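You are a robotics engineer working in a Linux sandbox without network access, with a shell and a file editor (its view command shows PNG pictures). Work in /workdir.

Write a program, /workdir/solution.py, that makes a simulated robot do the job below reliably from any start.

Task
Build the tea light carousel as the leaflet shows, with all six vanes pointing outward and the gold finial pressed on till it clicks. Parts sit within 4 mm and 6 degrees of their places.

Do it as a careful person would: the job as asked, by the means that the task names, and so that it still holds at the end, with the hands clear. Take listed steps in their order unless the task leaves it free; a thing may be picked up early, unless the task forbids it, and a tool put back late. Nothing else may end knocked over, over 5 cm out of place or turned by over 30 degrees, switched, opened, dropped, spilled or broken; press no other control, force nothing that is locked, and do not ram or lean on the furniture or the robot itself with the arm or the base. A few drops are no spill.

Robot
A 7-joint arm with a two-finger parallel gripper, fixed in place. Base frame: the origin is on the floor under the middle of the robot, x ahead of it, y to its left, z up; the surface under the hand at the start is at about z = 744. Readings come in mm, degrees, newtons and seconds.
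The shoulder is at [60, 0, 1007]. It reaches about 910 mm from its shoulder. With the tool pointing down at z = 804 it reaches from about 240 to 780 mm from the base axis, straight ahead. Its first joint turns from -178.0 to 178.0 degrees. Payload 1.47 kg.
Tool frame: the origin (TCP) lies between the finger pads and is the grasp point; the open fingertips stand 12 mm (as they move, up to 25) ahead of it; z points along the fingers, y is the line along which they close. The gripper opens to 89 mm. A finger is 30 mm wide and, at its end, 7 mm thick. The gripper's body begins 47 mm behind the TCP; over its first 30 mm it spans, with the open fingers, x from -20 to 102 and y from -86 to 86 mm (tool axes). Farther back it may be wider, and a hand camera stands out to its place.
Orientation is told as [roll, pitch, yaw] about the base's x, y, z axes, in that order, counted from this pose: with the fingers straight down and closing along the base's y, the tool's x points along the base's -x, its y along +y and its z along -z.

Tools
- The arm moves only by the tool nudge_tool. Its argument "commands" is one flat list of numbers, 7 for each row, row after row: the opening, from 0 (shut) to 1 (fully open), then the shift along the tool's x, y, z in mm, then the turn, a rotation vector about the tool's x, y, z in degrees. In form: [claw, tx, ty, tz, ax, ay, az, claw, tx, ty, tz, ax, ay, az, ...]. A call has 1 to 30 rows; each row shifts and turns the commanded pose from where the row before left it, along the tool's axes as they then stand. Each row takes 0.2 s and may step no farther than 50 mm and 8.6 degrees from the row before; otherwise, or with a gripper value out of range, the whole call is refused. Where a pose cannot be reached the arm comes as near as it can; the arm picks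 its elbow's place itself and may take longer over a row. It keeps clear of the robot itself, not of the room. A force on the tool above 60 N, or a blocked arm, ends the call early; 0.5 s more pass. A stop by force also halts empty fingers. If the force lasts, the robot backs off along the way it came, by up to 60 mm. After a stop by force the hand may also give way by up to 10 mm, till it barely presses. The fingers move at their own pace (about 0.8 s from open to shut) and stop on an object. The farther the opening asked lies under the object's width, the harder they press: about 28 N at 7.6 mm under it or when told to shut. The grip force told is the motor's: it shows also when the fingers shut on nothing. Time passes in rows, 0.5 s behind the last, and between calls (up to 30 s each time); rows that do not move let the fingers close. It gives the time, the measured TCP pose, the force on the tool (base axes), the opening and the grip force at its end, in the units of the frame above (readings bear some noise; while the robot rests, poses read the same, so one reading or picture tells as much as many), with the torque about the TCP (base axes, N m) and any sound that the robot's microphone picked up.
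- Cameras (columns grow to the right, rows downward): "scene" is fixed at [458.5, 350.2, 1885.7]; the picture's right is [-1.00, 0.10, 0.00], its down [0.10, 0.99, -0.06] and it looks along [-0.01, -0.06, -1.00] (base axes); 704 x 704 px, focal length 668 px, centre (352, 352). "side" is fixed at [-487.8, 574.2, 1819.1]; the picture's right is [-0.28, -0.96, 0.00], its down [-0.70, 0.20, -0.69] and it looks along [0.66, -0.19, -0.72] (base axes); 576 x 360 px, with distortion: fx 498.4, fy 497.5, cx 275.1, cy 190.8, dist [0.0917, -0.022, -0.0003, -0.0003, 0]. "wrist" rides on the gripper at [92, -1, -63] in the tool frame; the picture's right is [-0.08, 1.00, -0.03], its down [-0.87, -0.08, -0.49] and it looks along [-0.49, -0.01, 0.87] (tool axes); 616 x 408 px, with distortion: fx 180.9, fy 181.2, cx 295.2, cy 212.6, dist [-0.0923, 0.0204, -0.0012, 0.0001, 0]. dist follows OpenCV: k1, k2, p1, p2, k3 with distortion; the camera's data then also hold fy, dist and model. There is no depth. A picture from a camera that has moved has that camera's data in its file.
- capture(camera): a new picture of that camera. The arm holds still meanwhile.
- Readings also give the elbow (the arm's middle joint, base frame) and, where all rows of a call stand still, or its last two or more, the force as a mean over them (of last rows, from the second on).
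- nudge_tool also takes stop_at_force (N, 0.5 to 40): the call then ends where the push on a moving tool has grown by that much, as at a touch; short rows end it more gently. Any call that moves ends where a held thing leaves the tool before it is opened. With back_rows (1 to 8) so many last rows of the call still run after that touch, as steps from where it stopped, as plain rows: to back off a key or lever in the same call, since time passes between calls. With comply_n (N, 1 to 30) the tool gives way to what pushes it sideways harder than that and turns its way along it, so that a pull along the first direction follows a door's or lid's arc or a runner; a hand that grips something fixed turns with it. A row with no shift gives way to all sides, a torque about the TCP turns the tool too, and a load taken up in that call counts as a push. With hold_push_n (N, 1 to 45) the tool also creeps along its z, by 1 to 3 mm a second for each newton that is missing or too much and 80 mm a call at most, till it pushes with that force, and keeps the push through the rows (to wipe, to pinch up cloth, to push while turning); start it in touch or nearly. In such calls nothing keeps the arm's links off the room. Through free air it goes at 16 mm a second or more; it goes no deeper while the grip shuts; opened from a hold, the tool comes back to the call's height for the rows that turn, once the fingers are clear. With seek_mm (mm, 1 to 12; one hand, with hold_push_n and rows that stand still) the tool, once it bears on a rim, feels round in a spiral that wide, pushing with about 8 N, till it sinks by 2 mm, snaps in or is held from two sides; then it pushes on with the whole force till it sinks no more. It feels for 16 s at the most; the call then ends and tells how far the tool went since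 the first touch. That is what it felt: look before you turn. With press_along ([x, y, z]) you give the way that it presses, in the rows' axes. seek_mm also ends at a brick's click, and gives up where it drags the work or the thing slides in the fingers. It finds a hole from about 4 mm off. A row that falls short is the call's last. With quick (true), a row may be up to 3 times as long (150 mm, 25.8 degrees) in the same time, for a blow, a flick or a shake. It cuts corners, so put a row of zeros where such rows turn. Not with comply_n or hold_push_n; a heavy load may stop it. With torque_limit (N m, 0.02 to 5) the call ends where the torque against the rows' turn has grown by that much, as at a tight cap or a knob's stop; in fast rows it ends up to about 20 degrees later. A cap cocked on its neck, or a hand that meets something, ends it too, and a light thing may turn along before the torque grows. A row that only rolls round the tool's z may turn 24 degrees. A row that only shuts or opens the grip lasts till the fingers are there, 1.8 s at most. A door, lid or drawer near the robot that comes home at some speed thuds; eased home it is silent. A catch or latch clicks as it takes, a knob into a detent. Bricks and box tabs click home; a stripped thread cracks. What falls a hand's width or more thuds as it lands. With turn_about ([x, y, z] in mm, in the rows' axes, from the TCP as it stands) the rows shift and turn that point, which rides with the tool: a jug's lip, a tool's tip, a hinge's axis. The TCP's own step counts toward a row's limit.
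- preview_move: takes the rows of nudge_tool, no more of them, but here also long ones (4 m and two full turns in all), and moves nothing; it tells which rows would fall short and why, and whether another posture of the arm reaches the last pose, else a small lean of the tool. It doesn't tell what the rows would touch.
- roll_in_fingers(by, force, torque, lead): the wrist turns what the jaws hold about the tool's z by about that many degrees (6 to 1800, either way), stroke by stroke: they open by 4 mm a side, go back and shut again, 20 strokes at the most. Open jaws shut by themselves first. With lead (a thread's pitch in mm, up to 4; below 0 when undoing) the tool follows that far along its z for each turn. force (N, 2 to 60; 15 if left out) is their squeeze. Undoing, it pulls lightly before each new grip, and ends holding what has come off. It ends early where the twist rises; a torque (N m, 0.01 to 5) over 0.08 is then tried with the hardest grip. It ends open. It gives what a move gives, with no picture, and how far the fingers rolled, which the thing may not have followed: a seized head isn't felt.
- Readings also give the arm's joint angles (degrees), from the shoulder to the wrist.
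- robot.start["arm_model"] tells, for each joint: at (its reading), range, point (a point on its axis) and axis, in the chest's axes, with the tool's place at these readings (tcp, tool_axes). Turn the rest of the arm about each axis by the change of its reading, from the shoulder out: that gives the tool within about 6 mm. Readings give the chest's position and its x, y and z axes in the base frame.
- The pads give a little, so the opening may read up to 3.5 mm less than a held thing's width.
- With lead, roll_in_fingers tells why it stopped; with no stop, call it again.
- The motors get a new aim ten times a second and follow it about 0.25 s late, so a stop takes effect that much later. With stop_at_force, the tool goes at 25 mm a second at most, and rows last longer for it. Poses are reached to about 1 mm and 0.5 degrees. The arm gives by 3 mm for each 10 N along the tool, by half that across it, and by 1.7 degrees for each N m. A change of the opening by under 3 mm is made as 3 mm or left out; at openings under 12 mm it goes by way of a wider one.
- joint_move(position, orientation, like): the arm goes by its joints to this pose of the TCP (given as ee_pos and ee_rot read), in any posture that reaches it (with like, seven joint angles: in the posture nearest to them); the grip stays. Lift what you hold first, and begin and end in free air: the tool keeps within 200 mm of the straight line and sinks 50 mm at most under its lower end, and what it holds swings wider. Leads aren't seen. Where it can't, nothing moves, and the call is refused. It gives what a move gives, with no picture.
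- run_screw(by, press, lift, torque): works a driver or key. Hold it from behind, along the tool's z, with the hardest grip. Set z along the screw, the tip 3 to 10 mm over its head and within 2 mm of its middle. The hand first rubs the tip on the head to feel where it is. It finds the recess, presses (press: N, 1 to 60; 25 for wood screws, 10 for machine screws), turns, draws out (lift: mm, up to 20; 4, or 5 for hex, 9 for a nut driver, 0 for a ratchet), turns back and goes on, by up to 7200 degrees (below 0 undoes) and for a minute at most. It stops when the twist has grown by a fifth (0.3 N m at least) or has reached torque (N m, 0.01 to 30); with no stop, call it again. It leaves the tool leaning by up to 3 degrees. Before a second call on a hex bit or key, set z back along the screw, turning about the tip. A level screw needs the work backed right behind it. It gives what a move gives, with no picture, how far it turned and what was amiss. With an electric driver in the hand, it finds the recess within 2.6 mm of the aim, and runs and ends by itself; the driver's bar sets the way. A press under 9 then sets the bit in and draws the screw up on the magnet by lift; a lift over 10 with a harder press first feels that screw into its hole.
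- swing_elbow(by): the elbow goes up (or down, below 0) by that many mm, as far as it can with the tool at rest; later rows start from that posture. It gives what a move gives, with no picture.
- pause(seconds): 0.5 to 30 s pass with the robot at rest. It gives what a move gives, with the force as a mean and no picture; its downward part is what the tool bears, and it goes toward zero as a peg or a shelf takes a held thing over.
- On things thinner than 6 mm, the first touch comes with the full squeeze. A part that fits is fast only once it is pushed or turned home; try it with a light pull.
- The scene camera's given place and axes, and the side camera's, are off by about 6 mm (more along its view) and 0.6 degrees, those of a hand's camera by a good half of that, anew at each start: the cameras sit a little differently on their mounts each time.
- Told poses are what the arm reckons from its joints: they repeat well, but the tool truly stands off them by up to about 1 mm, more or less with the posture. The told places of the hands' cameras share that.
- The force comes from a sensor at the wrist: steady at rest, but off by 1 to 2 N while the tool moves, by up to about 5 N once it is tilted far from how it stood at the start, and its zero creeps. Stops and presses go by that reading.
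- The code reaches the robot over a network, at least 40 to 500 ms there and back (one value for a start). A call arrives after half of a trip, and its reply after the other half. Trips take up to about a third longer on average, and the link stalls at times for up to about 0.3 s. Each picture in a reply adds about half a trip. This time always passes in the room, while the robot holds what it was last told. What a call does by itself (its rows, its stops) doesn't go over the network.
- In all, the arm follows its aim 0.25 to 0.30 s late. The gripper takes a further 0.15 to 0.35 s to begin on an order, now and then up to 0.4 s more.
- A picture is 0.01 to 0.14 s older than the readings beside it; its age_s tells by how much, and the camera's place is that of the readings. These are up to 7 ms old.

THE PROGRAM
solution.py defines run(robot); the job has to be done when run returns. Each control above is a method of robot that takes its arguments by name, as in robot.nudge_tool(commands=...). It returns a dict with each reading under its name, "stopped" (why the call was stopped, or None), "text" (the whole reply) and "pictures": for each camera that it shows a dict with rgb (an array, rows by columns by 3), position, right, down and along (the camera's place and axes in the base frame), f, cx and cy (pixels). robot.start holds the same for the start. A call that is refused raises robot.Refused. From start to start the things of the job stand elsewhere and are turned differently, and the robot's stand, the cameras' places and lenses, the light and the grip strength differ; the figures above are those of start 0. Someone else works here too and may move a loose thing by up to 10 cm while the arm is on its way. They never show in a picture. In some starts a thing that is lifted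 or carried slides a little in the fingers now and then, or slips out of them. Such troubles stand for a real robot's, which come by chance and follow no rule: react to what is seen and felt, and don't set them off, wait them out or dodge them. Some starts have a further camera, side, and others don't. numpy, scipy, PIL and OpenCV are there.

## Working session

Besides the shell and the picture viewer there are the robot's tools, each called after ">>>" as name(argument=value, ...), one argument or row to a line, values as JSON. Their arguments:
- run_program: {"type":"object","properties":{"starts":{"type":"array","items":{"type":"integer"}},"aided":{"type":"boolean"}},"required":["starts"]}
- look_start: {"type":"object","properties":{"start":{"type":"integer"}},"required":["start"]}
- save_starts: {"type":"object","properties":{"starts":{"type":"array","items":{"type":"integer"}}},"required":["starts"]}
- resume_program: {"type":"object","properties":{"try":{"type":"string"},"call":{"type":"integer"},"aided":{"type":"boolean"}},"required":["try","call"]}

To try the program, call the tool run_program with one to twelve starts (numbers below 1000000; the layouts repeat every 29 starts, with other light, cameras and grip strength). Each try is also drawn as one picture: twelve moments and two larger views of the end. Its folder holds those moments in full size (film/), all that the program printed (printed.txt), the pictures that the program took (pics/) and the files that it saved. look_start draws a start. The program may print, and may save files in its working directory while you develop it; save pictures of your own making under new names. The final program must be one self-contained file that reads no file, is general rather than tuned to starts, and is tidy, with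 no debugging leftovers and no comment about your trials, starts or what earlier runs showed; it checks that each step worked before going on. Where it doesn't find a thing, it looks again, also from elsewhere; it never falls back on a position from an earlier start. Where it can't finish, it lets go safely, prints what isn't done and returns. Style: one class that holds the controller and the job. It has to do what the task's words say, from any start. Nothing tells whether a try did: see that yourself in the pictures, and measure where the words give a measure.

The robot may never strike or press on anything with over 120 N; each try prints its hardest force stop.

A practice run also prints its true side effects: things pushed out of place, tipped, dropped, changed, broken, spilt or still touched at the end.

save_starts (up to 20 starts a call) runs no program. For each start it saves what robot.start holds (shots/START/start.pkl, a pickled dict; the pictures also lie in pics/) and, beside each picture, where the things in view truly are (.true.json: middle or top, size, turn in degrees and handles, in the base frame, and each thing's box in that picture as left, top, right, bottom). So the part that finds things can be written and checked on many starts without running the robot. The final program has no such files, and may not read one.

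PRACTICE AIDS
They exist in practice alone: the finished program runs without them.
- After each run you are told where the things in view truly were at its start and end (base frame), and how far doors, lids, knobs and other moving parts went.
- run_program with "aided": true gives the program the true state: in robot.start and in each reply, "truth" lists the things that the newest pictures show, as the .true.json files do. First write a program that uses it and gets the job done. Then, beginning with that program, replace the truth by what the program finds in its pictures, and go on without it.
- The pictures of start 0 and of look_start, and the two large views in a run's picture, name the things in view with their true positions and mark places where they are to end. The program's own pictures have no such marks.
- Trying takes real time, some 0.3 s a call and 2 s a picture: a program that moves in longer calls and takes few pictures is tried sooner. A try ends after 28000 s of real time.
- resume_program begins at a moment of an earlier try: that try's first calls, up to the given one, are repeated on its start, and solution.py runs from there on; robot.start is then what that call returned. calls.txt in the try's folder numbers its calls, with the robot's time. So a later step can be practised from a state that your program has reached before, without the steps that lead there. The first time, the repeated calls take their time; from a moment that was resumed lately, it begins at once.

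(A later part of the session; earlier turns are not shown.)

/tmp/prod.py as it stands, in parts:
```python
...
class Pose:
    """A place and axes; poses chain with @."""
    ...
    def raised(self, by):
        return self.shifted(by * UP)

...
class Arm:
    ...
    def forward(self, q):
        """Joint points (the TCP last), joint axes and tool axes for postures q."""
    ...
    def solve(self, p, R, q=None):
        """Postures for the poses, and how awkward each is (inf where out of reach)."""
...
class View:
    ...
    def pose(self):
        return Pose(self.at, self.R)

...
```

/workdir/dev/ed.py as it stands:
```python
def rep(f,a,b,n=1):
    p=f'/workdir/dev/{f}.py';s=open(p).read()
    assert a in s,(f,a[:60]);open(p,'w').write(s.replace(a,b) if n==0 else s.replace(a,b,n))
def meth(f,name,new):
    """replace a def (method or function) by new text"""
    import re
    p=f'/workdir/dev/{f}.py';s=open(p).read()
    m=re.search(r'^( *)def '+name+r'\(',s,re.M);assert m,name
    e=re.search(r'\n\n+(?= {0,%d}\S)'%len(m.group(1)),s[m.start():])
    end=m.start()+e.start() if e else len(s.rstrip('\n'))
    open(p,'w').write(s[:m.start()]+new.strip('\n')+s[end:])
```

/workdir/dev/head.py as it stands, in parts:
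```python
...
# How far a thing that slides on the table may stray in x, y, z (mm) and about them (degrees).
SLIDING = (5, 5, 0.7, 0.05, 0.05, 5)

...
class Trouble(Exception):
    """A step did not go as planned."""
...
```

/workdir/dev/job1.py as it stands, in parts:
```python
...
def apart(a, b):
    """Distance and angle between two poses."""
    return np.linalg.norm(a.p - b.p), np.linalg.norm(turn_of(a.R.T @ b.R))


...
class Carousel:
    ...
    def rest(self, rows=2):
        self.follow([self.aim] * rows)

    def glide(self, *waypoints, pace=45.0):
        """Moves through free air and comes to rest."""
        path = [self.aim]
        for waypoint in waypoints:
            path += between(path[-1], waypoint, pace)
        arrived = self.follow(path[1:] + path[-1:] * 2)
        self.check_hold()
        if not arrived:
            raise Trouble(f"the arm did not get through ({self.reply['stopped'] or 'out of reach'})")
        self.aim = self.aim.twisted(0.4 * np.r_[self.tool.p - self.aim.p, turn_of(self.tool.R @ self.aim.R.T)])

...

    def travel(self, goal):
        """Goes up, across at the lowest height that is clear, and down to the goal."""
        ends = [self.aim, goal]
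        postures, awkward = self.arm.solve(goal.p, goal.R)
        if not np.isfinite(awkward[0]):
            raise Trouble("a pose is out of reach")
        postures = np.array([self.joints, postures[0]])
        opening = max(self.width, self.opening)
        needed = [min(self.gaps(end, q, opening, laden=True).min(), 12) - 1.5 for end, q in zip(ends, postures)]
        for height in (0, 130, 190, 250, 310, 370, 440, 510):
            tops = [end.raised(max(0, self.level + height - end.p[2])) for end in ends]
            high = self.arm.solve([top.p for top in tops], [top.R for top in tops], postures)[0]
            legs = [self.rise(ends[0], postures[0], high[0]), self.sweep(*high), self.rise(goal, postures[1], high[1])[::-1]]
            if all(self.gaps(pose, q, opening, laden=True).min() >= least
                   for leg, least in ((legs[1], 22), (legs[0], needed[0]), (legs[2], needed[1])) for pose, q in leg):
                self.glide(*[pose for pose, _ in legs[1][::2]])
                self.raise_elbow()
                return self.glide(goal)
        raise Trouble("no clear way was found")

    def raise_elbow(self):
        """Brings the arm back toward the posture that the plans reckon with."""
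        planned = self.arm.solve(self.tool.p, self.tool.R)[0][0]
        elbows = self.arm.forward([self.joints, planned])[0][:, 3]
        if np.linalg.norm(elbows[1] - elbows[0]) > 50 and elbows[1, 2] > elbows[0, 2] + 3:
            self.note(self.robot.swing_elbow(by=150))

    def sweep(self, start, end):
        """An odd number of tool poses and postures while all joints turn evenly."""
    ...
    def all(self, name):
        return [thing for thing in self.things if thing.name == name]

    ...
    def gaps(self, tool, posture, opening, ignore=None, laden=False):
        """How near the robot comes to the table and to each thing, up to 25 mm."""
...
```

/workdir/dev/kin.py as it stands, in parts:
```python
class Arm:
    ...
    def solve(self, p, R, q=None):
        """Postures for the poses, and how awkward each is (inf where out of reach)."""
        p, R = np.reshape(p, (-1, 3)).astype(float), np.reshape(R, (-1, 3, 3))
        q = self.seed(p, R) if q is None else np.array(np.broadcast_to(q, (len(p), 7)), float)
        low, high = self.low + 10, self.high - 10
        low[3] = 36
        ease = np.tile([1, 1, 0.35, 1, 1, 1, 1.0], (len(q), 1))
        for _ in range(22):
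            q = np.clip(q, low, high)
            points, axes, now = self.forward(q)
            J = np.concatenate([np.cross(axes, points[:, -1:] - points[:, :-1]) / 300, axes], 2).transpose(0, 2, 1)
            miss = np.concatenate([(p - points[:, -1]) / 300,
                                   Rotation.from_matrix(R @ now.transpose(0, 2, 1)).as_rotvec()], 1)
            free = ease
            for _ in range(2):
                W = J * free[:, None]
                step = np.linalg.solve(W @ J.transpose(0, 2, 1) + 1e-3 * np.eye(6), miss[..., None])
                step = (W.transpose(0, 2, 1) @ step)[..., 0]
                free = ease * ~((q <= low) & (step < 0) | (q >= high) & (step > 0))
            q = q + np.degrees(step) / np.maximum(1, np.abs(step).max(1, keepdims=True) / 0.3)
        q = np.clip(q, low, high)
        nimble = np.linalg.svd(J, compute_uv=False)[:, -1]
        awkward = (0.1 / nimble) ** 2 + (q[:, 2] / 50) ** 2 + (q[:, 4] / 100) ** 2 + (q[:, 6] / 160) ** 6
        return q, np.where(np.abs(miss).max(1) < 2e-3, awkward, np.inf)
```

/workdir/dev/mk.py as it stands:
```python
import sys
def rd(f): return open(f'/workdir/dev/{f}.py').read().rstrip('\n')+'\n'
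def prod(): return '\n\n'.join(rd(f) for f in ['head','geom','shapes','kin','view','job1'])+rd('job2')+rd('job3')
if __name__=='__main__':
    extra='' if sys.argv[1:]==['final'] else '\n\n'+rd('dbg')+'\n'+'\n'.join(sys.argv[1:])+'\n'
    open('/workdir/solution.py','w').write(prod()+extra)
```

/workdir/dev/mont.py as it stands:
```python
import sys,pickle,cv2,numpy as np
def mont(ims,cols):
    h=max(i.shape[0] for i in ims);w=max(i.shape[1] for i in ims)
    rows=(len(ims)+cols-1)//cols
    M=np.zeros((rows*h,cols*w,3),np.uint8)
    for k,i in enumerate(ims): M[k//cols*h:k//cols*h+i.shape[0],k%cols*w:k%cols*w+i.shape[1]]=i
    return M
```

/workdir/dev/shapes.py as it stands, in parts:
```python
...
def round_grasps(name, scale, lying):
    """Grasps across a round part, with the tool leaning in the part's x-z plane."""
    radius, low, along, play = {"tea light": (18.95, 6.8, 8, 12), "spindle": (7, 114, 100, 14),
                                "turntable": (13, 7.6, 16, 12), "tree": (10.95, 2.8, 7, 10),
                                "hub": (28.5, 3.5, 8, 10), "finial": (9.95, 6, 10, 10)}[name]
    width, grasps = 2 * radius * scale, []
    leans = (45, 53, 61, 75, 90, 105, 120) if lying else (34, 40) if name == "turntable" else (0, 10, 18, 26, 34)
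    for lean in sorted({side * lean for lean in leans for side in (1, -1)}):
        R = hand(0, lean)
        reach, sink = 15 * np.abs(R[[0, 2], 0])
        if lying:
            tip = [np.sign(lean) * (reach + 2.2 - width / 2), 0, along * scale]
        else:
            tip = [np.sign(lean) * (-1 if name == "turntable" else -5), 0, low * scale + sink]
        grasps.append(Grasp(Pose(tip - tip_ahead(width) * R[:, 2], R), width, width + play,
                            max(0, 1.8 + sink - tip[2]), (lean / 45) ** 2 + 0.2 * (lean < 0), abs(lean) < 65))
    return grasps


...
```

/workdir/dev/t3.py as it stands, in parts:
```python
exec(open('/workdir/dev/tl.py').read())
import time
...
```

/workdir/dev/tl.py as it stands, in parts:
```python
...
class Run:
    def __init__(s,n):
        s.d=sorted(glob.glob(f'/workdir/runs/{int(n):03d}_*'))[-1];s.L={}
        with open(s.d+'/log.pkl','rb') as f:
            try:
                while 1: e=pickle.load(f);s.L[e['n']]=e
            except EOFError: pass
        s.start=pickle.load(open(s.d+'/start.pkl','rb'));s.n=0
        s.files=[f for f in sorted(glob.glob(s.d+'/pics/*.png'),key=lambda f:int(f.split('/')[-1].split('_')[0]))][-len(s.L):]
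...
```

>>> run_program(
  starts=[4,0],
)

```text
start 4: the program ran to its end; ended at 563 s after 291 calls; force stops 0; side effects: none; picture: runs/011_start4/film.png
truly, at the start (base frame, mm): carousel base middle [595.0, 297.0, 755.0], turned -50.0 degrees; tea light middle [708.0, 19.0, 738.0], turned 155.0 degrees; tea light middle [301.0, 267.0, 738.0], turned 11.0 degrees; tea light middle [781.0, -103.0, 738.0], turned 23.0 degrees; tea light middle [371.0, 223.0, 738.0], turned 124.0 degrees; carousel spindle middle [642.0, 141.0, 837.0], turned -31.0 degrees; turntable middle [270.0, 366.0, 744.0], turned -26.0 degrees; fir tree middle [778.0, 188.0, 759.0], turned 85.0 degrees; fir tree middle [494.0, -21.0, 759.0], turned -60.0 degrees; fir tree middle [584.0, -18.0, 759.0], turned -98.0 degrees; fir tree middle [416.0, 75.0, 759.0], turned -173.0 degrees; vane hub middle [434.0, 263.0, 738.0], turned 150.0 degrees; wooden vane middle [408.0, 635.0, 737.0], turned 75.0 degrees; wooden vane middle [124.0, 578.0, 738.0], turned -70.0 degrees; wooden vane middle [272.0, 753.0, 737.0], turned 73.0 degrees; wooden vane middle [238.0, 503.0, 737.0], turned 31.0 degrees
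truly, at the end (base frame, mm): carousel base middle [595.0, 297.0, 755.0], turned -50.0 degrees; tea light middle [588.0, 214.0, 758.0], turned 164.0 degrees; tea light middle [679.0, 290.0, 758.0], turned 33.0 degrees; tea light middle [511.0, 304.0, 758.0], turned -104.0 degrees; tea light middle [601.0, 381.0, 758.0], turned -167.0 degrees; carousel spindle middle [595.0, 299.0, 851.0], turned 19.0 degrees; turntable middle [595.0, 298.0, 803.0], turned -107.0 degrees; fir tree middle [778.0, 188.0, 759.0], turned 85.0 degrees; fir tree middle [513.0, 78.0, 759.0], turned 134.0 degrees; fir tree middle [584.0, -18.0, 759.0], turned -98.0 degrees; fir tree middle [605.0, 332.0, 823.0], turned -73.0 degrees; vane hub middle [434.0, 263.0, 738.0], turned 150.0 degrees; wooden vane middle [408.0, 635.0, 737.0], turned 75.0 degrees; wooden vane middle [124.0, 578.0, 738.0], turned -70.0 degrees; wooden vane middle [272.0, 753.0, 737.0], turned 73.0 degrees; wooden vane middle [238.0, 503.0, 737.0], turned 31.0 degrees

start 0: the program ran to its end; ended at 594 s after 305 calls; force stops 0; side effects: none; picture: runs/011_start0/film.png
truly, at the start (base frame, mm): carousel base middle [442.0, 252.0, 768.0], turned -61.0 degrees; tea light middle [382.0, 38.0, 752.0], turned -78.0 degrees; tea light middle [493.0, 11.0, 752.0], turned -113.0 degrees; tea light middle [734.0, -77.0, 752.0], turned -41.0 degrees; tea light middle [640.0, 216.0, 752.0], turned -46.0 degrees; carousel spindle middle [532.0, 98.0, 849.0], turned -13.0 degrees; turntable middle [290.0, 362.0, 758.0], turned -31.0 degrees; fir tree middle [746.0, 195.0, 772.0], turned -70.0 degrees; fir tree middle [799.0, 241.0, 772.0], turned 22.0 degrees; fir tree middle [677.0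, 71.0, 772.0], turned -96.0 degrees; fir tree middle [592.0, -26.0, 772.0], turned -133.0 degrees; vane hub middle [148.0, 638.0, 752.0], turned 43.0 degrees; wooden vane middle [239.0, 446.0, 751.0], turned -147.0 degrees; wooden vane middle [139.0, 469.0, 751.0], turned -124.0 degrees; wooden vane middle [584.0, 313.0, 751.0], turned -63.0 degrees; wooden vane middle [371.0, 523.0, 770.0], turned 52.0 degrees
truly, at the end (base frame, mm): carousel base middle [442.0, 252.0, 768.0], turned -61.0 degrees; tea light middle [465.0, 330.0, 771.0], turned 26.0 degrees; tea light middle [521.0, 229.0, 771.0], turned -129.0 degrees; tea light middle [420.0, 173.0, 771.0], turned 17.0 degrees; tea light middle [363.0, 275.0, 771.0], turned -61.0 degrees; carousel spindle middle [443.0, 252.0, 862.0], turned -57.0 degrees; turntable middle [443.0, 253.0, 815.0], turned 160.0 degrees; fir tree middle [412.0, 264.0, 836.0], turned -163.0 degrees; fir tree middle [432.0, 221.0, 836.0], turned 33.0 degrees; fir tree middle [474.0, 242.0, 836.0], turned 163.0 degrees; fir tree middle [454.0, 284.0, 836.0], turned -17.0 degrees; vane hub middle [443.0, 252.0, 940.0], turned -138.0 degrees; wooden vane middle [239.0, 446.0, 751.0], turned -147.0 degrees; wooden vane middle [139.0, 469.0, 751.0], turned -124.0 degrees; wooden vane middle [584.0, 313.0, 751.0], turned -63.0 degrees; wooden vane middle [371.0, 523.0, 770.0], turned 52.0 degrees
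```

```bash
cd /workdir; dev/q 11 12
```

```text
Traceback (most recent call last):
  File "/workdir/dev/q", line 4, in <module>
    ds=[sorted(glob.glob(f'/workdir/runs/{int(a):03d}_*'))[-1] for a in sys.argv[1:]] or sorted(glob.glob('/workdir/runs/*'))[-1:]
        ~~~~~~~~~~~~~~~~~~~~~~~~~~~~~~~~~~~~~~~~~~~~~~~~~~^^^^
IndexError: list index out of range
```

```bash
cd /workdir; python3 - <<'E'
s=open('dev/q').read()
a=s.index('ds=[');b=s.index('for d in ds')
s=s[:a]+"ds=sorted(glob.glob('/workdir/runs/%s*'%(sys.argv[1] if sys.argv[1:] else sorted(glob.glob('/workdir/runs/*'))[-1].split('/')[-1][:3])))\n"+s[b:]
open('dev/q','w').write(s)
t=open('dev/tl.py').read().replace("f'/workdir/runs/{int(n):03d}_*'","'/workdir/runs/%03d_start%s'%(n if isinstance(n,tuple) else (n,'*'))");open('dev/tl.py','w').write(t)
E
dev/q
```

```text
## 011_start0
 27 fingers 0.45 [-1.4 1.81 -1.48] [-0.3 -3.78 -0.09] [0.05 0.04 0.06 0.06 0.14 0.11]
 31 calibrated 0.961 745.37 [441.75 252.64 745.37] -16.04 [-2.6 1.29 -3.7 0.14 0.22 -0.04] [-7.73 9.17 5.14 -0. 0. 0.05]
tea  ! 53 stopped in row 10: touch [] [-0.2, 0.2, 1.3]
tea  ! 117 stopped in row 10: touch [] [-0.2, 0.4, 0.5]
tree  ! 248 stopped in row 12: touch [] [0.2, 0.4, 0.6]
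fini 273 plan False 8.03 az -17 z [-0.25 0.08 -0.97] gc 3.0 cpu 0.2
fini 276 plan False inf cpu 0.2
fini finial (1 to go): the finial cannot be reached.
fini 281 plan False 6.14 az -17 z [-0.25 0.08 -0.97] gc 3.0 cpu 0.2
fini 284 plan False inf cpu 0.2
fini finial (1 to go): the finial cannot be reached.
fini 289 plan False 6.14 az -17 z [-0.25 0.08 -0.97] gc 3.0 cpu 0.2
fini 292 plan False inf cpu 0.2
fini finial (1 to go): the finial cannot be reached.
fini 296 plan False 6.14 az -18 z [-0.25 0.08 -0.97] gc 3.0 cpu 0.2
fini 299 plan False inf cpu 0.2
fini finial (1 to go): the finial cannot be reached.
fini Not done: finial (1 to go) and the steps after it.
fini END finial (1 to go) cpu 63 real 510
## 011_start4
 28 fingers 0.31 [-0.05 2.47 -0.77] [-0.4 0.38 -0.25] [0.07 0.05 0.04 0.07 0.16 0.12]
 32 calibrated 0.986 730.74 [594.67 298.32 730.74] -4.58 [-0.18 -1.03 -3.8 -0.24 -0.07 0.02] [ 6.27 5.66 4.82 -0. 0.1 0.3 ]
tea  ! 44 stopped in row 10: the held thing left the tool [] [0.0, -0.1, 0.1]
tea tea light (4 to go): the tea light left the fingers.
tea  ! 89 stopped in row 10: touch [] [0.0, -0.4, -0.2]
tea 89 feel False off [-0.14 0.07 3.34] F [0.0, -0.4, -0.2]
tea 105 inhand True [-0.43 0.11 2.08] [-0.17 -0.88 0.08] w 36.8
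tea 126 inhand True [-1.71 0.15 3.84] [ 0.44 -4.25 -0.44] w 36.8
tea  ! 131 stopped in row 9: touch [] [-0.1, -0.5, -0.2]
tea 131 feel False off [-0.53 0.29 3.76] F [-0.1, -0.5, -0.2]
spin 156 seat 0.75 [ 0.15 -0.27 -1.26] [-0.12 -0.12 2.54]
turn  ! 175 stopped in row 14: touch [] [-0.4, -0.6, 0.3]
tree tree (4 to go): no clear way was found.
tree  ! 189 stopped in row 8: the held thing left the tool [] [-0.3, -0.4, 0.0]
tree 196 travel [ 62. -21. -63. 163. -167. 23. 147.] planned [ 81. 72. -79. 171. -32. -84. 70.]
tree 207 inhand True [3.81 0.23 1.04] [-0.35 1.22 0.52] w 21.2
tree tree (3 to go): no clear way was found.
tree  ! 229 stopped in row 18: touch [] [-0.5, -0.3, 0.3]
tree tree (3 to go): no clear way was found.
tree tree (3 to go): no clear way was found.
tree tree (3 to go): no clear way was found.
tree Not done: tree (3 to go) and the steps after it.
tree END tree (3 to go) cpu 75 real 494
```

```bash
cd /workdir; grep -n -A8 "^177 " runs/011_start4/printed.txt | cut -c1-150 | head -14; dev/x "
R=Run((11,4));n=max(k for k in R.L if k<188);j=R.at(n,'after')[0];print(n,R.L[n]['by'],j.joints)
_,slot,pl=j.plan_placing('tree',j.grasp._replace(pose=j.in_hand.inv(),short=1),least=0.1);goal=pl.raised(48)
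q,a=j.arm.solve(goal.p,goal.R);print(q,a,goal.R[:,2],j.aim.R[:,2],j.aim.p)
ends=[j.aim,goal];postures=np.array([j.joints,q[0]])
print([j.gaps(e,q,22,laden=True).min() for e,q in zip(ends,postures)])
for height in (190,250,310,370,440,510):
    tops=[e.raised(max(0,j.level+height-e.p[2])) for e in ends];high,aw=j.arm.solve([t.p for t in tops],[t.R for t in tops],postures)
    legs=[j.rise(ends[0],postures[0],high[0]),j.sweep(*high),j.rise(goal,postures[1],high[1])]
    print(height,aw,legs[2][-1][0].p-tops[1].p,[round(min(j.gaps(p,q,22,laden=True).min() for p,q in l),1) for l in legs])
R=Run((11,0));j=R.at(276,'after')[0];t=j.the('finial');print(t.pose.p-[0,0,j.level],t.pose.R)
"
```

```text
187 place [  5.7  14.2   0.8 126.7  10.   63.8  15.8]
[[17.11 60.04  3.89 40.92 17.1  95.89 51.72]] [0.97] [-0.38  0.24 -0.9 ] [-0.42  0.11 -0.9 ] [421.76  73.94 807.  ]
[np.int64(25), np.float64(8.11908550373056)]
190 [0.06  inf] [-2.62 -0.83 -0.66] [np.int64(25), np.float64(4.6), np.float64(7.0)]
250 [0.06  inf] [-11.46  -3.57  -4.07] [np.int64(25), np.float64(10.3), np.float64(5.9)]
310 [0.06  inf] [-22.51  -6.85 -10.3 ] [np.int64(25), np.int64(25), np.float64(5.8)]
370 [0.07  inf] [-35.15 -10.39 -19.75] [np.int64(25), np.int64(25), np.float64(5.6)]
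440 [0.1 inf] [-51.09 -14.44 -35.04] [np.int64(25), np.int64(25), np.float64(5.3)]
510 [0.29  inf] [-67.41 -17.99 -54.73] [np.int64(25), np.int64(25), np.float64(4.6)]
[ 617.61 -101.65    7.57] [[-0.    0.28  0.96]
 [ 0.    0.96 -0.28]
 [-1.   -0.   -0.  ]]
```

```bash
cd /workdir; python3 - <<'E'
exec(open('/workdir/dev/ed.py').read())
meth('job1','travel','''
    def travel(self, goal):
        """Goes up, across at the lowest height that is clear, and down to the goal."""
        (posture,), (awkward,) = self.arm.solve(goal.p, goal.R)
        opening = max(self.width, self.opening)

        def clear(leg, least):
            return all(self.gaps(pose, q, opening, laden=True).min() >= least for pose, q in leg)

        def no_worse(leg):
            gap = self.gaps(*leg[0], opening, laden=True).min()
            return clear(leg, min(gap - 0.5, 0.4 * gap, 5))

        for height in (0, 110, 150, 190, 230, 270, 310, 370, 440, 510) if np.isfinite(awkward) else ():
            up, down = self.rise(self.aim, self.joints, height), self.rise(goal, posture, height)
            across = self.sweep(up[-1][1], down[-1][1])
            if clear(across, 20) and no_worse(up) and no_worse(down):
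                self.glide(*[pose for pose, _ in up[1:] + across[2::2]])
                self.raise_elbow()
                return self.glide(*[pose for pose, _ in down[-2:0:-1]], goal)
        raise Trouble("no clear way was found")
''')
meth('job1','rise','''
    def rise(self, pose, posture, height):
        """Tool poses and postures on the way up to a height over the table, drawn in where the reach ends."""
        lift = max(0, self.level + height - pose.p[2])
        tops = [pose.raised(by) for by in np.linspace(0, lift, 1 + int(np.ceil(lift / 40)))]
        postures = self.arm.solve([top.p for top in tops], [top.R for top in tops], posture)[0]
        points, _, axes = self.arm.forward(postures)
        return list(zip([pose] + [Pose(p, R) for p, R in zip(points[1:, -1], axes[1:])], postures))
''')
rep('kin','''        low[3] = 36
''','''        low[[3, 5]] = 36, 5
''')
rep('kin','np.abs(miss).max(1) < 2e-3, awkward','(np.abs(miss).max(1) < 2e-3) & (awkward < 4), awkward')
rep('head','SLIDING = (5, 5, 0.7, 0.05, 0.05, 5)','SLIDING = (5, 5, 0.05, 0.02, 0.02, 5)')
rep('job1','''        """Moves through free air and comes to rest."""
''','''        """Moves through free air and comes to rest."""
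        if all(max(apart(self.aim, waypoint)) < 0.05 for waypoint in waypoints):
            return
''')
rep('shapes','"tea light": (18.95, 6.8, 8, 12)','"tea light": (18.95, 5.6, 8, 12)')
s=open('/workdir/dev/q').read().replace("k=w[1] if len(w)>1 and w[0].isdigit() else ''","k=w[1] if len(w)>1 and w[0].isdigit() else w[0]");open('/workdir/dev/q','w').write(s)
E
python3 dev/mk.py
```

```text
(no output)
```

>>> run_program(
  starts=[0,1,2],
)

```text
start 0: the program ran to its end; ended at 737 s after 382 calls; force stops 0; side effects: none; picture: runs/012_start0/film.png
truly, at the start (base frame, mm): carousel base middle [442.0, 252.0, 768.0], turned -61.0 degrees; tea light middle [382.0, 38.0, 752.0], turned -78.0 degrees; tea light middle [493.0, 11.0, 752.0], turned -113.0 degrees; tea light middle [734.0, -77.0, 752.0], turned -41.0 degrees; tea light middle [640.0, 216.0, 752.0], turned -46.0 degrees; carousel spindle middle [532.0, 98.0, 849.0], turned -13.0 degrees; turntable middle [290.0, 362.0, 758.0], turned -31.0 degrees; fir tree middle [746.0, 195.0, 772.0], turned -70.0 degrees; fir tree middle [799.0, 241.0, 772.0], turned 22.0 degrees; fir tree middle [677.0, 71.0, 772.0], turned -96.0 degrees; fir tree middle [592.0, -26.0, 772.0], turned -133.0 degrees; vane hub middle [148.0, 638.0, 752.0], turned 43.0 degrees; wooden vane middle [239.0, 446.0, 751.0], turned -147.0 degrees; wooden vane middle [139.0, 469.0, 751.0], turned -124.0 degrees; wooden vane middle [584.0, 313.0, 751.0], turned -63.0 degrees; wooden vane middle [371.0, 523.0, 770.0], turned 52.0 degrees
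truly, at the end (base frame, mm): carousel base middle [442.0, 252.0, 768.0], turned -61.0 degrees; tea light middle [465.0, 331.0, 771.0], turned -124.0 degrees; tea light middle [521.0, 229.0, 771.0], turned -99.0 degrees; tea light middle [420.0, 173.0, 771.0], turned -59.0 degrees; tea light middle [364.0, 275.0, 771.0], turned -16.0 degrees; carousel spindle middle [442.0, 252.0, 862.0], turned -59.0 degrees; turntable middle [442.0, 252.0, 815.0], turned 160.0 degrees; fir tree middle [411.0, 264.0, 836.0], turned -164.0 degrees; fir tree middle [431.0, 221.0, 836.0], turned 33.0 degrees; fir tree middle [473.0, 241.0, 836.0], turned 155.0 degrees; fir tree middle [454.0, 285.0, 836.0], turned -16.0 degrees; vane hub middle [442.0, 252.0, 940.0], turned -137.0 degrees; wooden vane middle [239.0, 446.0, 751.0], turned -147.0 degrees; wooden vane middle [139.0, 469.0, 751.0], turned -124.0 degrees; wooden vane middle [584.0, 313.0, 751.0], turned -63.0 degrees; wooden vane middle [371.0, 523.0, 770.0], turned 52.0 degrees

start 1: the program ran to its end; ended at 691 s after 395 calls; force stops 0; side effects: none; picture: runs/012_start1/film.png
truly, at the start (base frame, mm): carousel base middle [492.0, 111.0, 767.0], turned -98.0 degrees; tea light middle [298.0, -192.0, 750.0], turned -135.0 degrees; tea light middle [429.0, -369.0, 750.0], turned -98.0 degrees; tea light middle [421.0, -276.0, 750.0], turned -154.0 degrees; tea light middle [601.0, -405.0, 750.0], turned -43.0 degrees; carousel spindle middle [449.0, -111.0, 849.0], turned -30.0 degrees; turntable middle [387.0, 374.0, 756.0], turned 145.0 degrees; fir tree middle [703.0, 152.0, 771.0], turned -23.0 degrees; fir tree middle [645.0, 85.0, 771.0], turned -85.0 degrees; fir tree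 middle [342.0, -288.0, 771.0], turned -164.0 degrees; fir tree middle [505.0, -294.0, 771.0], turned -105.0 degrees; vane hub middle [625.0, 605.0, 750.0], turned 86.0 degrees; wooden vane middle [665.0, 256.0, 749.0], turned 75.0 degrees; wooden vane middle [406.0, 571.0, 749.0], turned 123.0 degrees; wooden vane middle [610.0, 454.0, 749.0], turned 69.0 degrees; wooden vane middle [341.0, 195.0, 749.0], turned -85.0 degrees
truly, at the end (base frame, mm): carousel base middle [492.0, 111.0, 767.0], turned -98.0 degrees; tea light middle [559.0, 160.0, 770.0], turned -25.0 degrees; tea light middle [443.0, 178.0, 770.0], turned -77.0 degrees; tea light middle [542.0, 44.0, 770.0], turned 137.0 degrees; tea light middle [425.0, 61.0, 770.0], turned -66.0 degrees; carousel spindle middle [492.0, 111.0, 863.0], turned 14.0 degrees; turntable middle [492.0, 111.0, 815.0], turned 155.0 degrees; fir tree middle [462.0, 125.0, 836.0], turned -109.0 degrees; fir tree middle [478.0, 80.0, 836.0], turned 84.0 degrees; fir tree middle [523.0, 97.0, 836.0], turned -143.0 degrees; fir tree middle [506.0, 142.0, 835.0], turned -11.0 degrees; vane hub middle [492.0, 111.0, 942.0], turned -159.0 degrees; wooden vane middle [665.0, 256.0, 749.0], turned 75.0 degrees; wooden vane middle [406.0, 571.0, 749.0], turned 123.0 degrees; wooden vane middle [610.0, 454.0, 749.0], turned 69.0 degrees; wooden vane middle [341.0, 195.0, 749.0], turned -85.0 degrees

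start 2: the program ran to its end; ended at 725 s after 355 calls; force stops 0; side effects: none; picture: runs/012_start2/film.png
truly, at the start (base frame, mm): carousel base middle [518.0, -104.0, 768.0], turned 119.0 degrees; tea light middle [581.0, -396.0, 752.0], turned -168.0 degrees; tea light middle [327.0, -212.0, 752.0], turned -51.0 degrees; tea light middle [575.0, -538.0, 752.0], turned 161.0 degrees; tea light middle [318.0, -388.0, 752.0], turned -121.0 degrees; carousel spindle middle [538.0, -311.0, 847.0], turned 167.0 degrees; turntable middle [286.0, -23.0, 758.0], turned 46.0 degrees; fir tree middle [362.0, -348.0, 772.0], turned 120.0 degrees; fir tree middle [312.0, -142.0, 772.0], turned 123.0 degrees; fir tree middle [431.0, -349.0, 772.0], turned -55.0 degrees; fir tree middle [375.0, -573.0, 772.0], turned 130.0 degrees; vane hub middle [328.0, 189.0, 752.0], turned 131.0 degrees; wooden vane middle [368.0, 103.0, 752.0], turned 157.0 degrees; wooden vane middle [324.0, 318.0, 751.0], turned 124.0 degrees; wooden vane middle [441.0, 432.0, 751.0], turned 86.0 degrees; wooden vane middle [596.0, 231.0, 751.0], turned -85.0 degrees
truly, at the end (base frame, mm): carousel base middle [518.0, -104.0, 768.0], turned 119.0 degrees; tea light middle [497.0, -181.0, 771.0], turned -93.0 degrees; tea light middle [595.0, -126.0, 771.0], turned -6.0 degrees; tea light middle [440.0, -81.0, 771.0], turned 131.0 degrees; tea light middle [540.0, -27.0, 771.0], turned -106.0 degrees; carousel spindle middle [518.0, -104.0, 860.0], turned -151.0 degrees; turntable middle [518.0, -103.0, 814.0], turned -62.0 degrees; fir tree middle [534.0, -132.0, 834.0], turned 89.0 degrees; fir tree middle [547.0, -88.0, 834.0], turned -135.0 degrees;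 fir tree middle [503.0, -74.0, 834.0], turned 125.0 degrees; fir tree middle [489.0, -119.0, 834.0], turned -82.0 degrees; vane hub middle [518.0, -103.0, 936.0], turned -30.0 degrees; wooden vane middle [368.0, 103.0, 752.0], turned 157.0 degrees; wooden vane middle [324.0, 318.0, 751.0], turned 124.0 degrees; wooden vane middle [441.0, 432.0, 751.0], turned 86.0 degrees; wooden vane middle [596.0, 231.0, 751.0], turned -85.0 degrees
```

```bash
cd /workdir; dev/q
```

```text
## 012_start0
 27 fingers 0.45 [-1.37 1.87 -1.48] [-0.35 -3.57 -0.07] [0.05 0.04 0.06 0.07 0.15 0.12]
 31 calibrated 0.965 745.32 [441.86 252.69 745.32] -16.06 [-2.61 1.04 -4.54 0.12 0.21 -0.02] [-7.93 9.37 1.05 -0. 0. 0.08]
tea tea light (4 to go): the tea light is not where it was seen.
tea 104 feel False off [0.29 0.45 3.86] F [-0.6, 0.0, 1.0]
fini 281 plan False 6.12 az -17 z [-0.25 0.08 -0.97] gc 3.0 cpu 0.2
fini 284 plan False 6.07 az -17 z [-0.25 0.07 -0.97] gc 3.0 cpu 0.2
fini 319 feel False off [0.45 0.22 6.5 ] F [-0.7, 0.6, 1.3]
fini 320 press 8 [ 0.1 0.5 -0.4] [-0.6, 0.5, 7.6] None
fini 321 press 16 [ 1.9 0.4 -0.3] [-0.6, 0.6, 15.9] None
fini  ! 322 ['heard: snap'] [-0.4, 0.3, 24.1]
fini 322 press 24 [ 0.8 1. -1. ] [-0.4, 0.3, 24.1] None
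fini 323 press 32 [ 1.1 0.9 -0.3] [-1.7, -0.7, 32.1] None
fini 324 press 39 [0.7 0.4 0.2] [-2.5, -1.2, 39.0] None
fini 325 press 45 [ 0.1 0.2 -0.1] [-2.7, -1.4, 44.5] None
fini pressing the finial on: the arm did not get through (out of reach).
fini 335 feel False off [0.05 0.32 5.5 ] F [-0.7, 0.4, 0.9]
fini 336 press 8 [ 0.5 0.1 -0.5] [-0.6, 0.5, 7.9] None
fini 337 press 16 [ 1.5 1.3 -0.3] [-0.5, 0.3, 16.8] None
fini 338 press 24 [ 1.1 0.4 -0.1] [-0.5, 0.7, 24.0] None
fini 339 press 32 [1.5 0.5 0. ] [-1.4, 0.0, 31.8] None
fini 340 press 39 [ 0.6 0.7 -0.3] [-2.3, -1.0, 39.4] None
fini 341 press 45 [ 0.5 0.7 -0.1] [-3.2, -1.9, 45.3] None
fini pressing the finial on: the arm did not get through (out of reach).
fini 351 feel False off [-0.35 0.62 5.5 ] F [-0.6, 0.5, 0.8]
fini 352 press 8 [ 0.4 0.1 -0.5] [-0.7, 0.6, 7.9] None
fini 353 press 16 [ 1.7 0.8 -0.3] [-0.4, 0.5, 16.9] None
fini 354 press 24 [ 1.2 1.3 -0.1] [-0.8, 0.5, 24.1] None
fini 355 press 32 [0.7 0.3 0. ] [-0.7, 0.1, 32.7] None
fini 356 press 39 [ 0.6 0.3 -0.4] [-2.1, -0.7, 39.0] None
fini 357 press 45 [ 0.5 0.5 -0.1] [-3.2, -1.5, 45.2] None
fini pressing the finial on: the arm did not get through (out of reach).
fini 367 feel False off [-0.05 0.32 5.4 ] F [-0.4, 0.9, 0.9]
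fini 368 press 8 [ 0.9 0.4 -0.4] [-0.7, 0.9, 8.2] None
fini 369 press 16 [ 1.3 0.8 -0.4] [-0.4, 0.9, 15.8] None
fini 370 press 24 [ 1. 0.5 -0.2] [-0.5, 0.9, 23.5] None
fini 371 press 32 [1. 0.8 0. ] [-1.5, 0.2, 31.9] None
fini 372 press 39 [ 0.4 0.3 -0.1] [-2.2, -0.3, 37.9] None
fini 373 press 45 [1. 0.5 0.2] [-3.3, -1.4, 44.6] None
fini pressing the finial on: the arm did not get through (out of reach).
fini Not done: pressing the finial on and the steps after it.
fini END pressing the finial on cpu 69 real 836
## 012_start1
 25 fingers 0.54 [ 0.7 -1.28 3.77] [-0.15 -0.31 0.07] [0.05 0.07 0.09 0.11 0.23 0.14]
 29 calibrated 0.981 743.1 [491.56 110.97 743.1 ] 36.68 [-0.31 -0.86 1.02 0.05 0.18 -0.25] [ 3.57 2.64 -2.65 0. -0.08 -0.24]
tea 50 feel False off [-0.05 0.12 2.98] F [0.6, 0.3, -0.4]
spin 138 seat 0.76 [-0.01 0.43 -2.12] [-0.36 0.04 -1.02]
turn turntable (1 to go): the turntable is not where it was seen.
turn 174 feel False off [-0.78 0.89 9.55] F [1.0, 0.3, -0.4]
hub 266 recognise vane {'reach': 12} False 0.03 [592. 413. 761.] [0. 0. 0.] 0.86
hub hub (1 to go): the spindle is not where it was.
fini 332 feel False off [ 0.03 -0.02 6.38] F [-0.3, 1.1, -0.2]
fini 333 press 8 [ 1.4 0.1 -0.5] [-0.2, 1.0, 8.3] None
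fini 334 press 16 [ 1.1 0.7 -0.4] [0.1, 1.1, 15.5] None
fini  ! 335 ['heard: snap'] [-0.4, 0.8, 23.1]
fini 335 press 24 [ 1.1 0.2 -1.2] [-0.4, 0.8, 23.1] None
fini 336 press 32 [ 1. 0.3 -0.2] [-2.1, 0.7, 32.3] None
fini 337 press 39 [0.8 0. 0.1] [-3.5, 0.7, 40.4] None
fini 338 press 45 [ 0.3 0.1 -0.1] [-3.0, 0.2, 44.5] None
fini pressing the finial on: the arm did not get through (out of reach).
fini 348 feel False off [0.13 0.08 5.08] F [-0.3, 1.3, 0.1]
fini 349 press 8 [ 1.1 -0.1 -0.4] [-0.1, 1.1, 7.7] None
fini 350 press 16 [1.6 1.1 0. ] [-0.3, 0.9, 15.6] None
fini 351 press 24 [1.2 0.1 0. ] [-0.3, 1.0, 24.5] None
fini 352 press 32 [ 1. -0.2 -0.3] [-1.3, 0.8, 31.2] None
fini 353 press 39 [ 0.6 0.2 -0.4] [-1.9, 0.7, 38.5] None
fini 354 press 45 [0.5 0.6 0.1] [-2.5, 0.5, 45.5] None
fini pressing the finial on: the arm did not get through (out of reach).
fini 364 feel False off [0.13 0.58 4.98] F [0.0, 1.4, 0.3]
fini 365 press 8 [ 1.3 -0.4 0. ] [-0.2, 0.9, 7.6] None
fini 366 press 16 [ 1. 0.9 -0.2] [-0.1, 1.1, 16.2] None
fini 367 press 24 [ 1.3 0.3 -0.4] [-0.3, 1.1, 23.2] None
fini 368 press 32 [ 0.8 0. -0.2] [-0.4, 1.2, 31.7] None
fini 369 press 39 [0.4 0.6 0. ] [-1.3, 0.8, 38.9] None
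fini 370 press 45 [ 1.2 -0.1 0. ] [-2.5, 0.5, 44.8] None
fini pressing the finial on: the arm did not get through (out of reach).
fini 380 feel False off [ 0.33 -0.62 5.08] F [0.2, 1.5, 0.0]
fini 381 press 8 [ 0.7 1.1 -0.3] [0.2, 1.2, 7.7] None
fini 382 press 16 [ 2. 0. -0.4] [0.2, 1.1, 16.2] None
fini 383 press 24 [ 1. -0.1 -0.2] [0.6, 1.5, 24.4] None
fini 384 press 32 [ 1. 0.4 -0.3] [-0.8, 0.7, 31.7] None
fini 385 press 39 [0.6 0.5 0.1] [-1.5, 0.4, 39.1] None
fini 386 press 45 [ 0.5 -0.2 -0.1] [-2.3, 0.3, 46.4] None
fini pressing the finial on: the arm did not get through (out of reach).
fini Not done: pressing the finial on and the steps after it.
fini END pressing the finial on cpu 69 real 822
## 012_start2
 6 sight 0.54 [526.92 -97.41 734.93] [ -0.02 -0.01 -15.53]
 25 fingers 0.52 [ 0.3 1.35 -5.43] [-0.51 -2.85 -0.34] [0.05 0.04 0.07 0.07 0.15 0.11]
 30 calibrated 0.943 745.42 [ 518.13 -103.47 745.42] -15.51 [-0.46 0.69 -7.7 -0.14 0.06 0.02] [-4.68 0.41 0.56 -0. 0.06 0.53]
tea 59 recognise tea light {} True 0.7 [ 319. -387. 745.] [-0.95 -0.01 0. ] 1.0
tea 59 recognise tree {'reach': 12} False 0.49 [ 433. -348. 745.] [0. 0. 0.] 1.0
tea 59 recognise tree {'reach': 12} False 0.49 [ 363. -348. 745.] [0. 0. 0.] 1.0
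tea 69 inhand True [-1.71 0.21 1.04] [ 0.31 -2.5 -0.24] w 35.5
tea 77 seat 0.66 [ 0.47 -0.13 1.98] [-0.52 2.4 0.25]
tea 101 recognise tea light {} True 0.65 [ 575. -538. 745.] [-1.68 -0.95 0. ] 1.0
tea 116 feel False off [ 0.1 -0.25 3.63] F [-0.1, 0.0, 0.3]
tea 119 seat 0.74 [ 0.14 -0.06 2.27] [1.12 0.77 0.02]
spin 122 recognise tree {'reach': 12} False 0.49 [ 433. -348. 745.] [0. 0. 0.] 1.0
tree 166 recognise tree {} True 0.61 [ 312. -142. 745.] [ 0.24 -0.35 -0. ] 1.0
tree 172 inhand True [ 1.38 -0.05 0.04] [-0.27 4.46 -0.42] w 20.4
tree 187 recognise tree {} True 0.66 [ 363. -349. 745.] [-0.75 -0.61 -0. ] 1.0
tree 193 inhand True [-0.53 -0.75 2.35] [ 0.89 3.54 -0.87] w 20.9
tree 208 recognise tree {} True 0.68 [ 432. -350. 745.] [ 0.36 -0.33 -0. ] 1.0
fini 297 feel False off [ 0.62 -0.16 6.38] F [-0.5, 0.3, 0.4]
fini 298 press 8 [ 0.8 0.2 -0.4] [-0.1, 0.1, 8.0] None
fini 299 press 16 [ 1.5 -0.4 -0.5] [-0.4, 0.3, 16.4] None
fini  ! 300 ['heard: snap'] [-0.4, 0.1, 23.3]
fini 300 press 24 [ 1.4 -0.2 -1.1] [-0.4, 0.1, 23.3] None
fini 301 press 32 [ 1.2 -0.5 -0.1] [-1.9, 0.3, 32.9] None
fini 302 press 39 [-0.1 -0.8 -0.1] [-2.4, 0.5, 38.8] None
fini 303 press 45 [ 0.8 0.8 -0.1] [-3.6, 0.4, 45.7] None
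fini pressing the finial on: the arm did not get through (out of reach).
fini 312 feel False off [ 0.32 -0.16 4.98] F [-0.4, 0.3, 0.1]
fini 313 press 8 [0.6 0. 0.1] [-0.3, -0.1, 8.0] None
fini 314 press 16 [ 1.5 -0.4 -0.5] [-0.1, 0.2, 16.2] None
fini 315 press 24 [ 1.6 -0.6 0. ] [0.0, 0.1, 24.2] None
fini 316 press 32 [ 0.9 -0.1 -0.3] [-0.9, 0.2, 30.9] None
fini 317 press 39 [ 0.9 -0.3 0. ] [-2.4, 0.3, 39.5] None
fini 318 press 45 [ 1. -0.5 -0.4] [-3.9, 0.8, 44.6] None
fini pressing the finial on: the arm did not get through (out of reach).
fini 327 feel False off [0.92 0.34 5.28] F [-0.3, 0.3, 0.4]
fini 328 press 8 [ 0.3 -0.2 -0.3] [-0.1, 0.1, 8.1] None
fini 329 press 16 [ 1.6 -0.5 -0.4] [0.0, 0.0, 15.8] None
fini 330 press 24 [ 1.7 -0.6 -0.3] [0.1, 0.2, 23.7] None
fini 331 press 32 [0.8 0. 0. ] [-0.6, 0.4, 31.9] None
fini 332 press 39 [ 1.5 -0.4 0.2] [-2.1, 0.7, 39.0] None
fini 333 press 45 [ 0.5 0. -0.4] [-3.1, 1.0, 44.6] None
fini pressing the finial on: the arm did not get through (out of reach).
fini 342 feel False off [ 0.52 -0.36 5.28] F [-0.4, 0.1, 0.6]
fini 343 press 8 [ 0.9 0.1 -0.5] [-0.2, 0.2, 8.1] None
fini 344 press 16 [ 1. -0.4 0. ] [0.3, 0.2, 16.3] None
fini 345 press 24 [ 1.7 -0.5 -0.5] [-0.1, 0.5, 24.3] None
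fini 346 press 32 [ 1.3 -0.4 -0.2] [-1.2, 0.1, 32.4] None
fini 347 press 39 [ 0.9 -0.2 0.1] [-2.6, 0.4, 39.1] None
fini 348 press 45 [ 0.7 -0.3 0. ] [-3.2, 0.5, 44.5] None
fini pressing the finial on: the arm did not get through (out of reach).
fini Not done: pressing the finial on and the steps after it.
fini END pressing the finial on cpu 60 real 841
```

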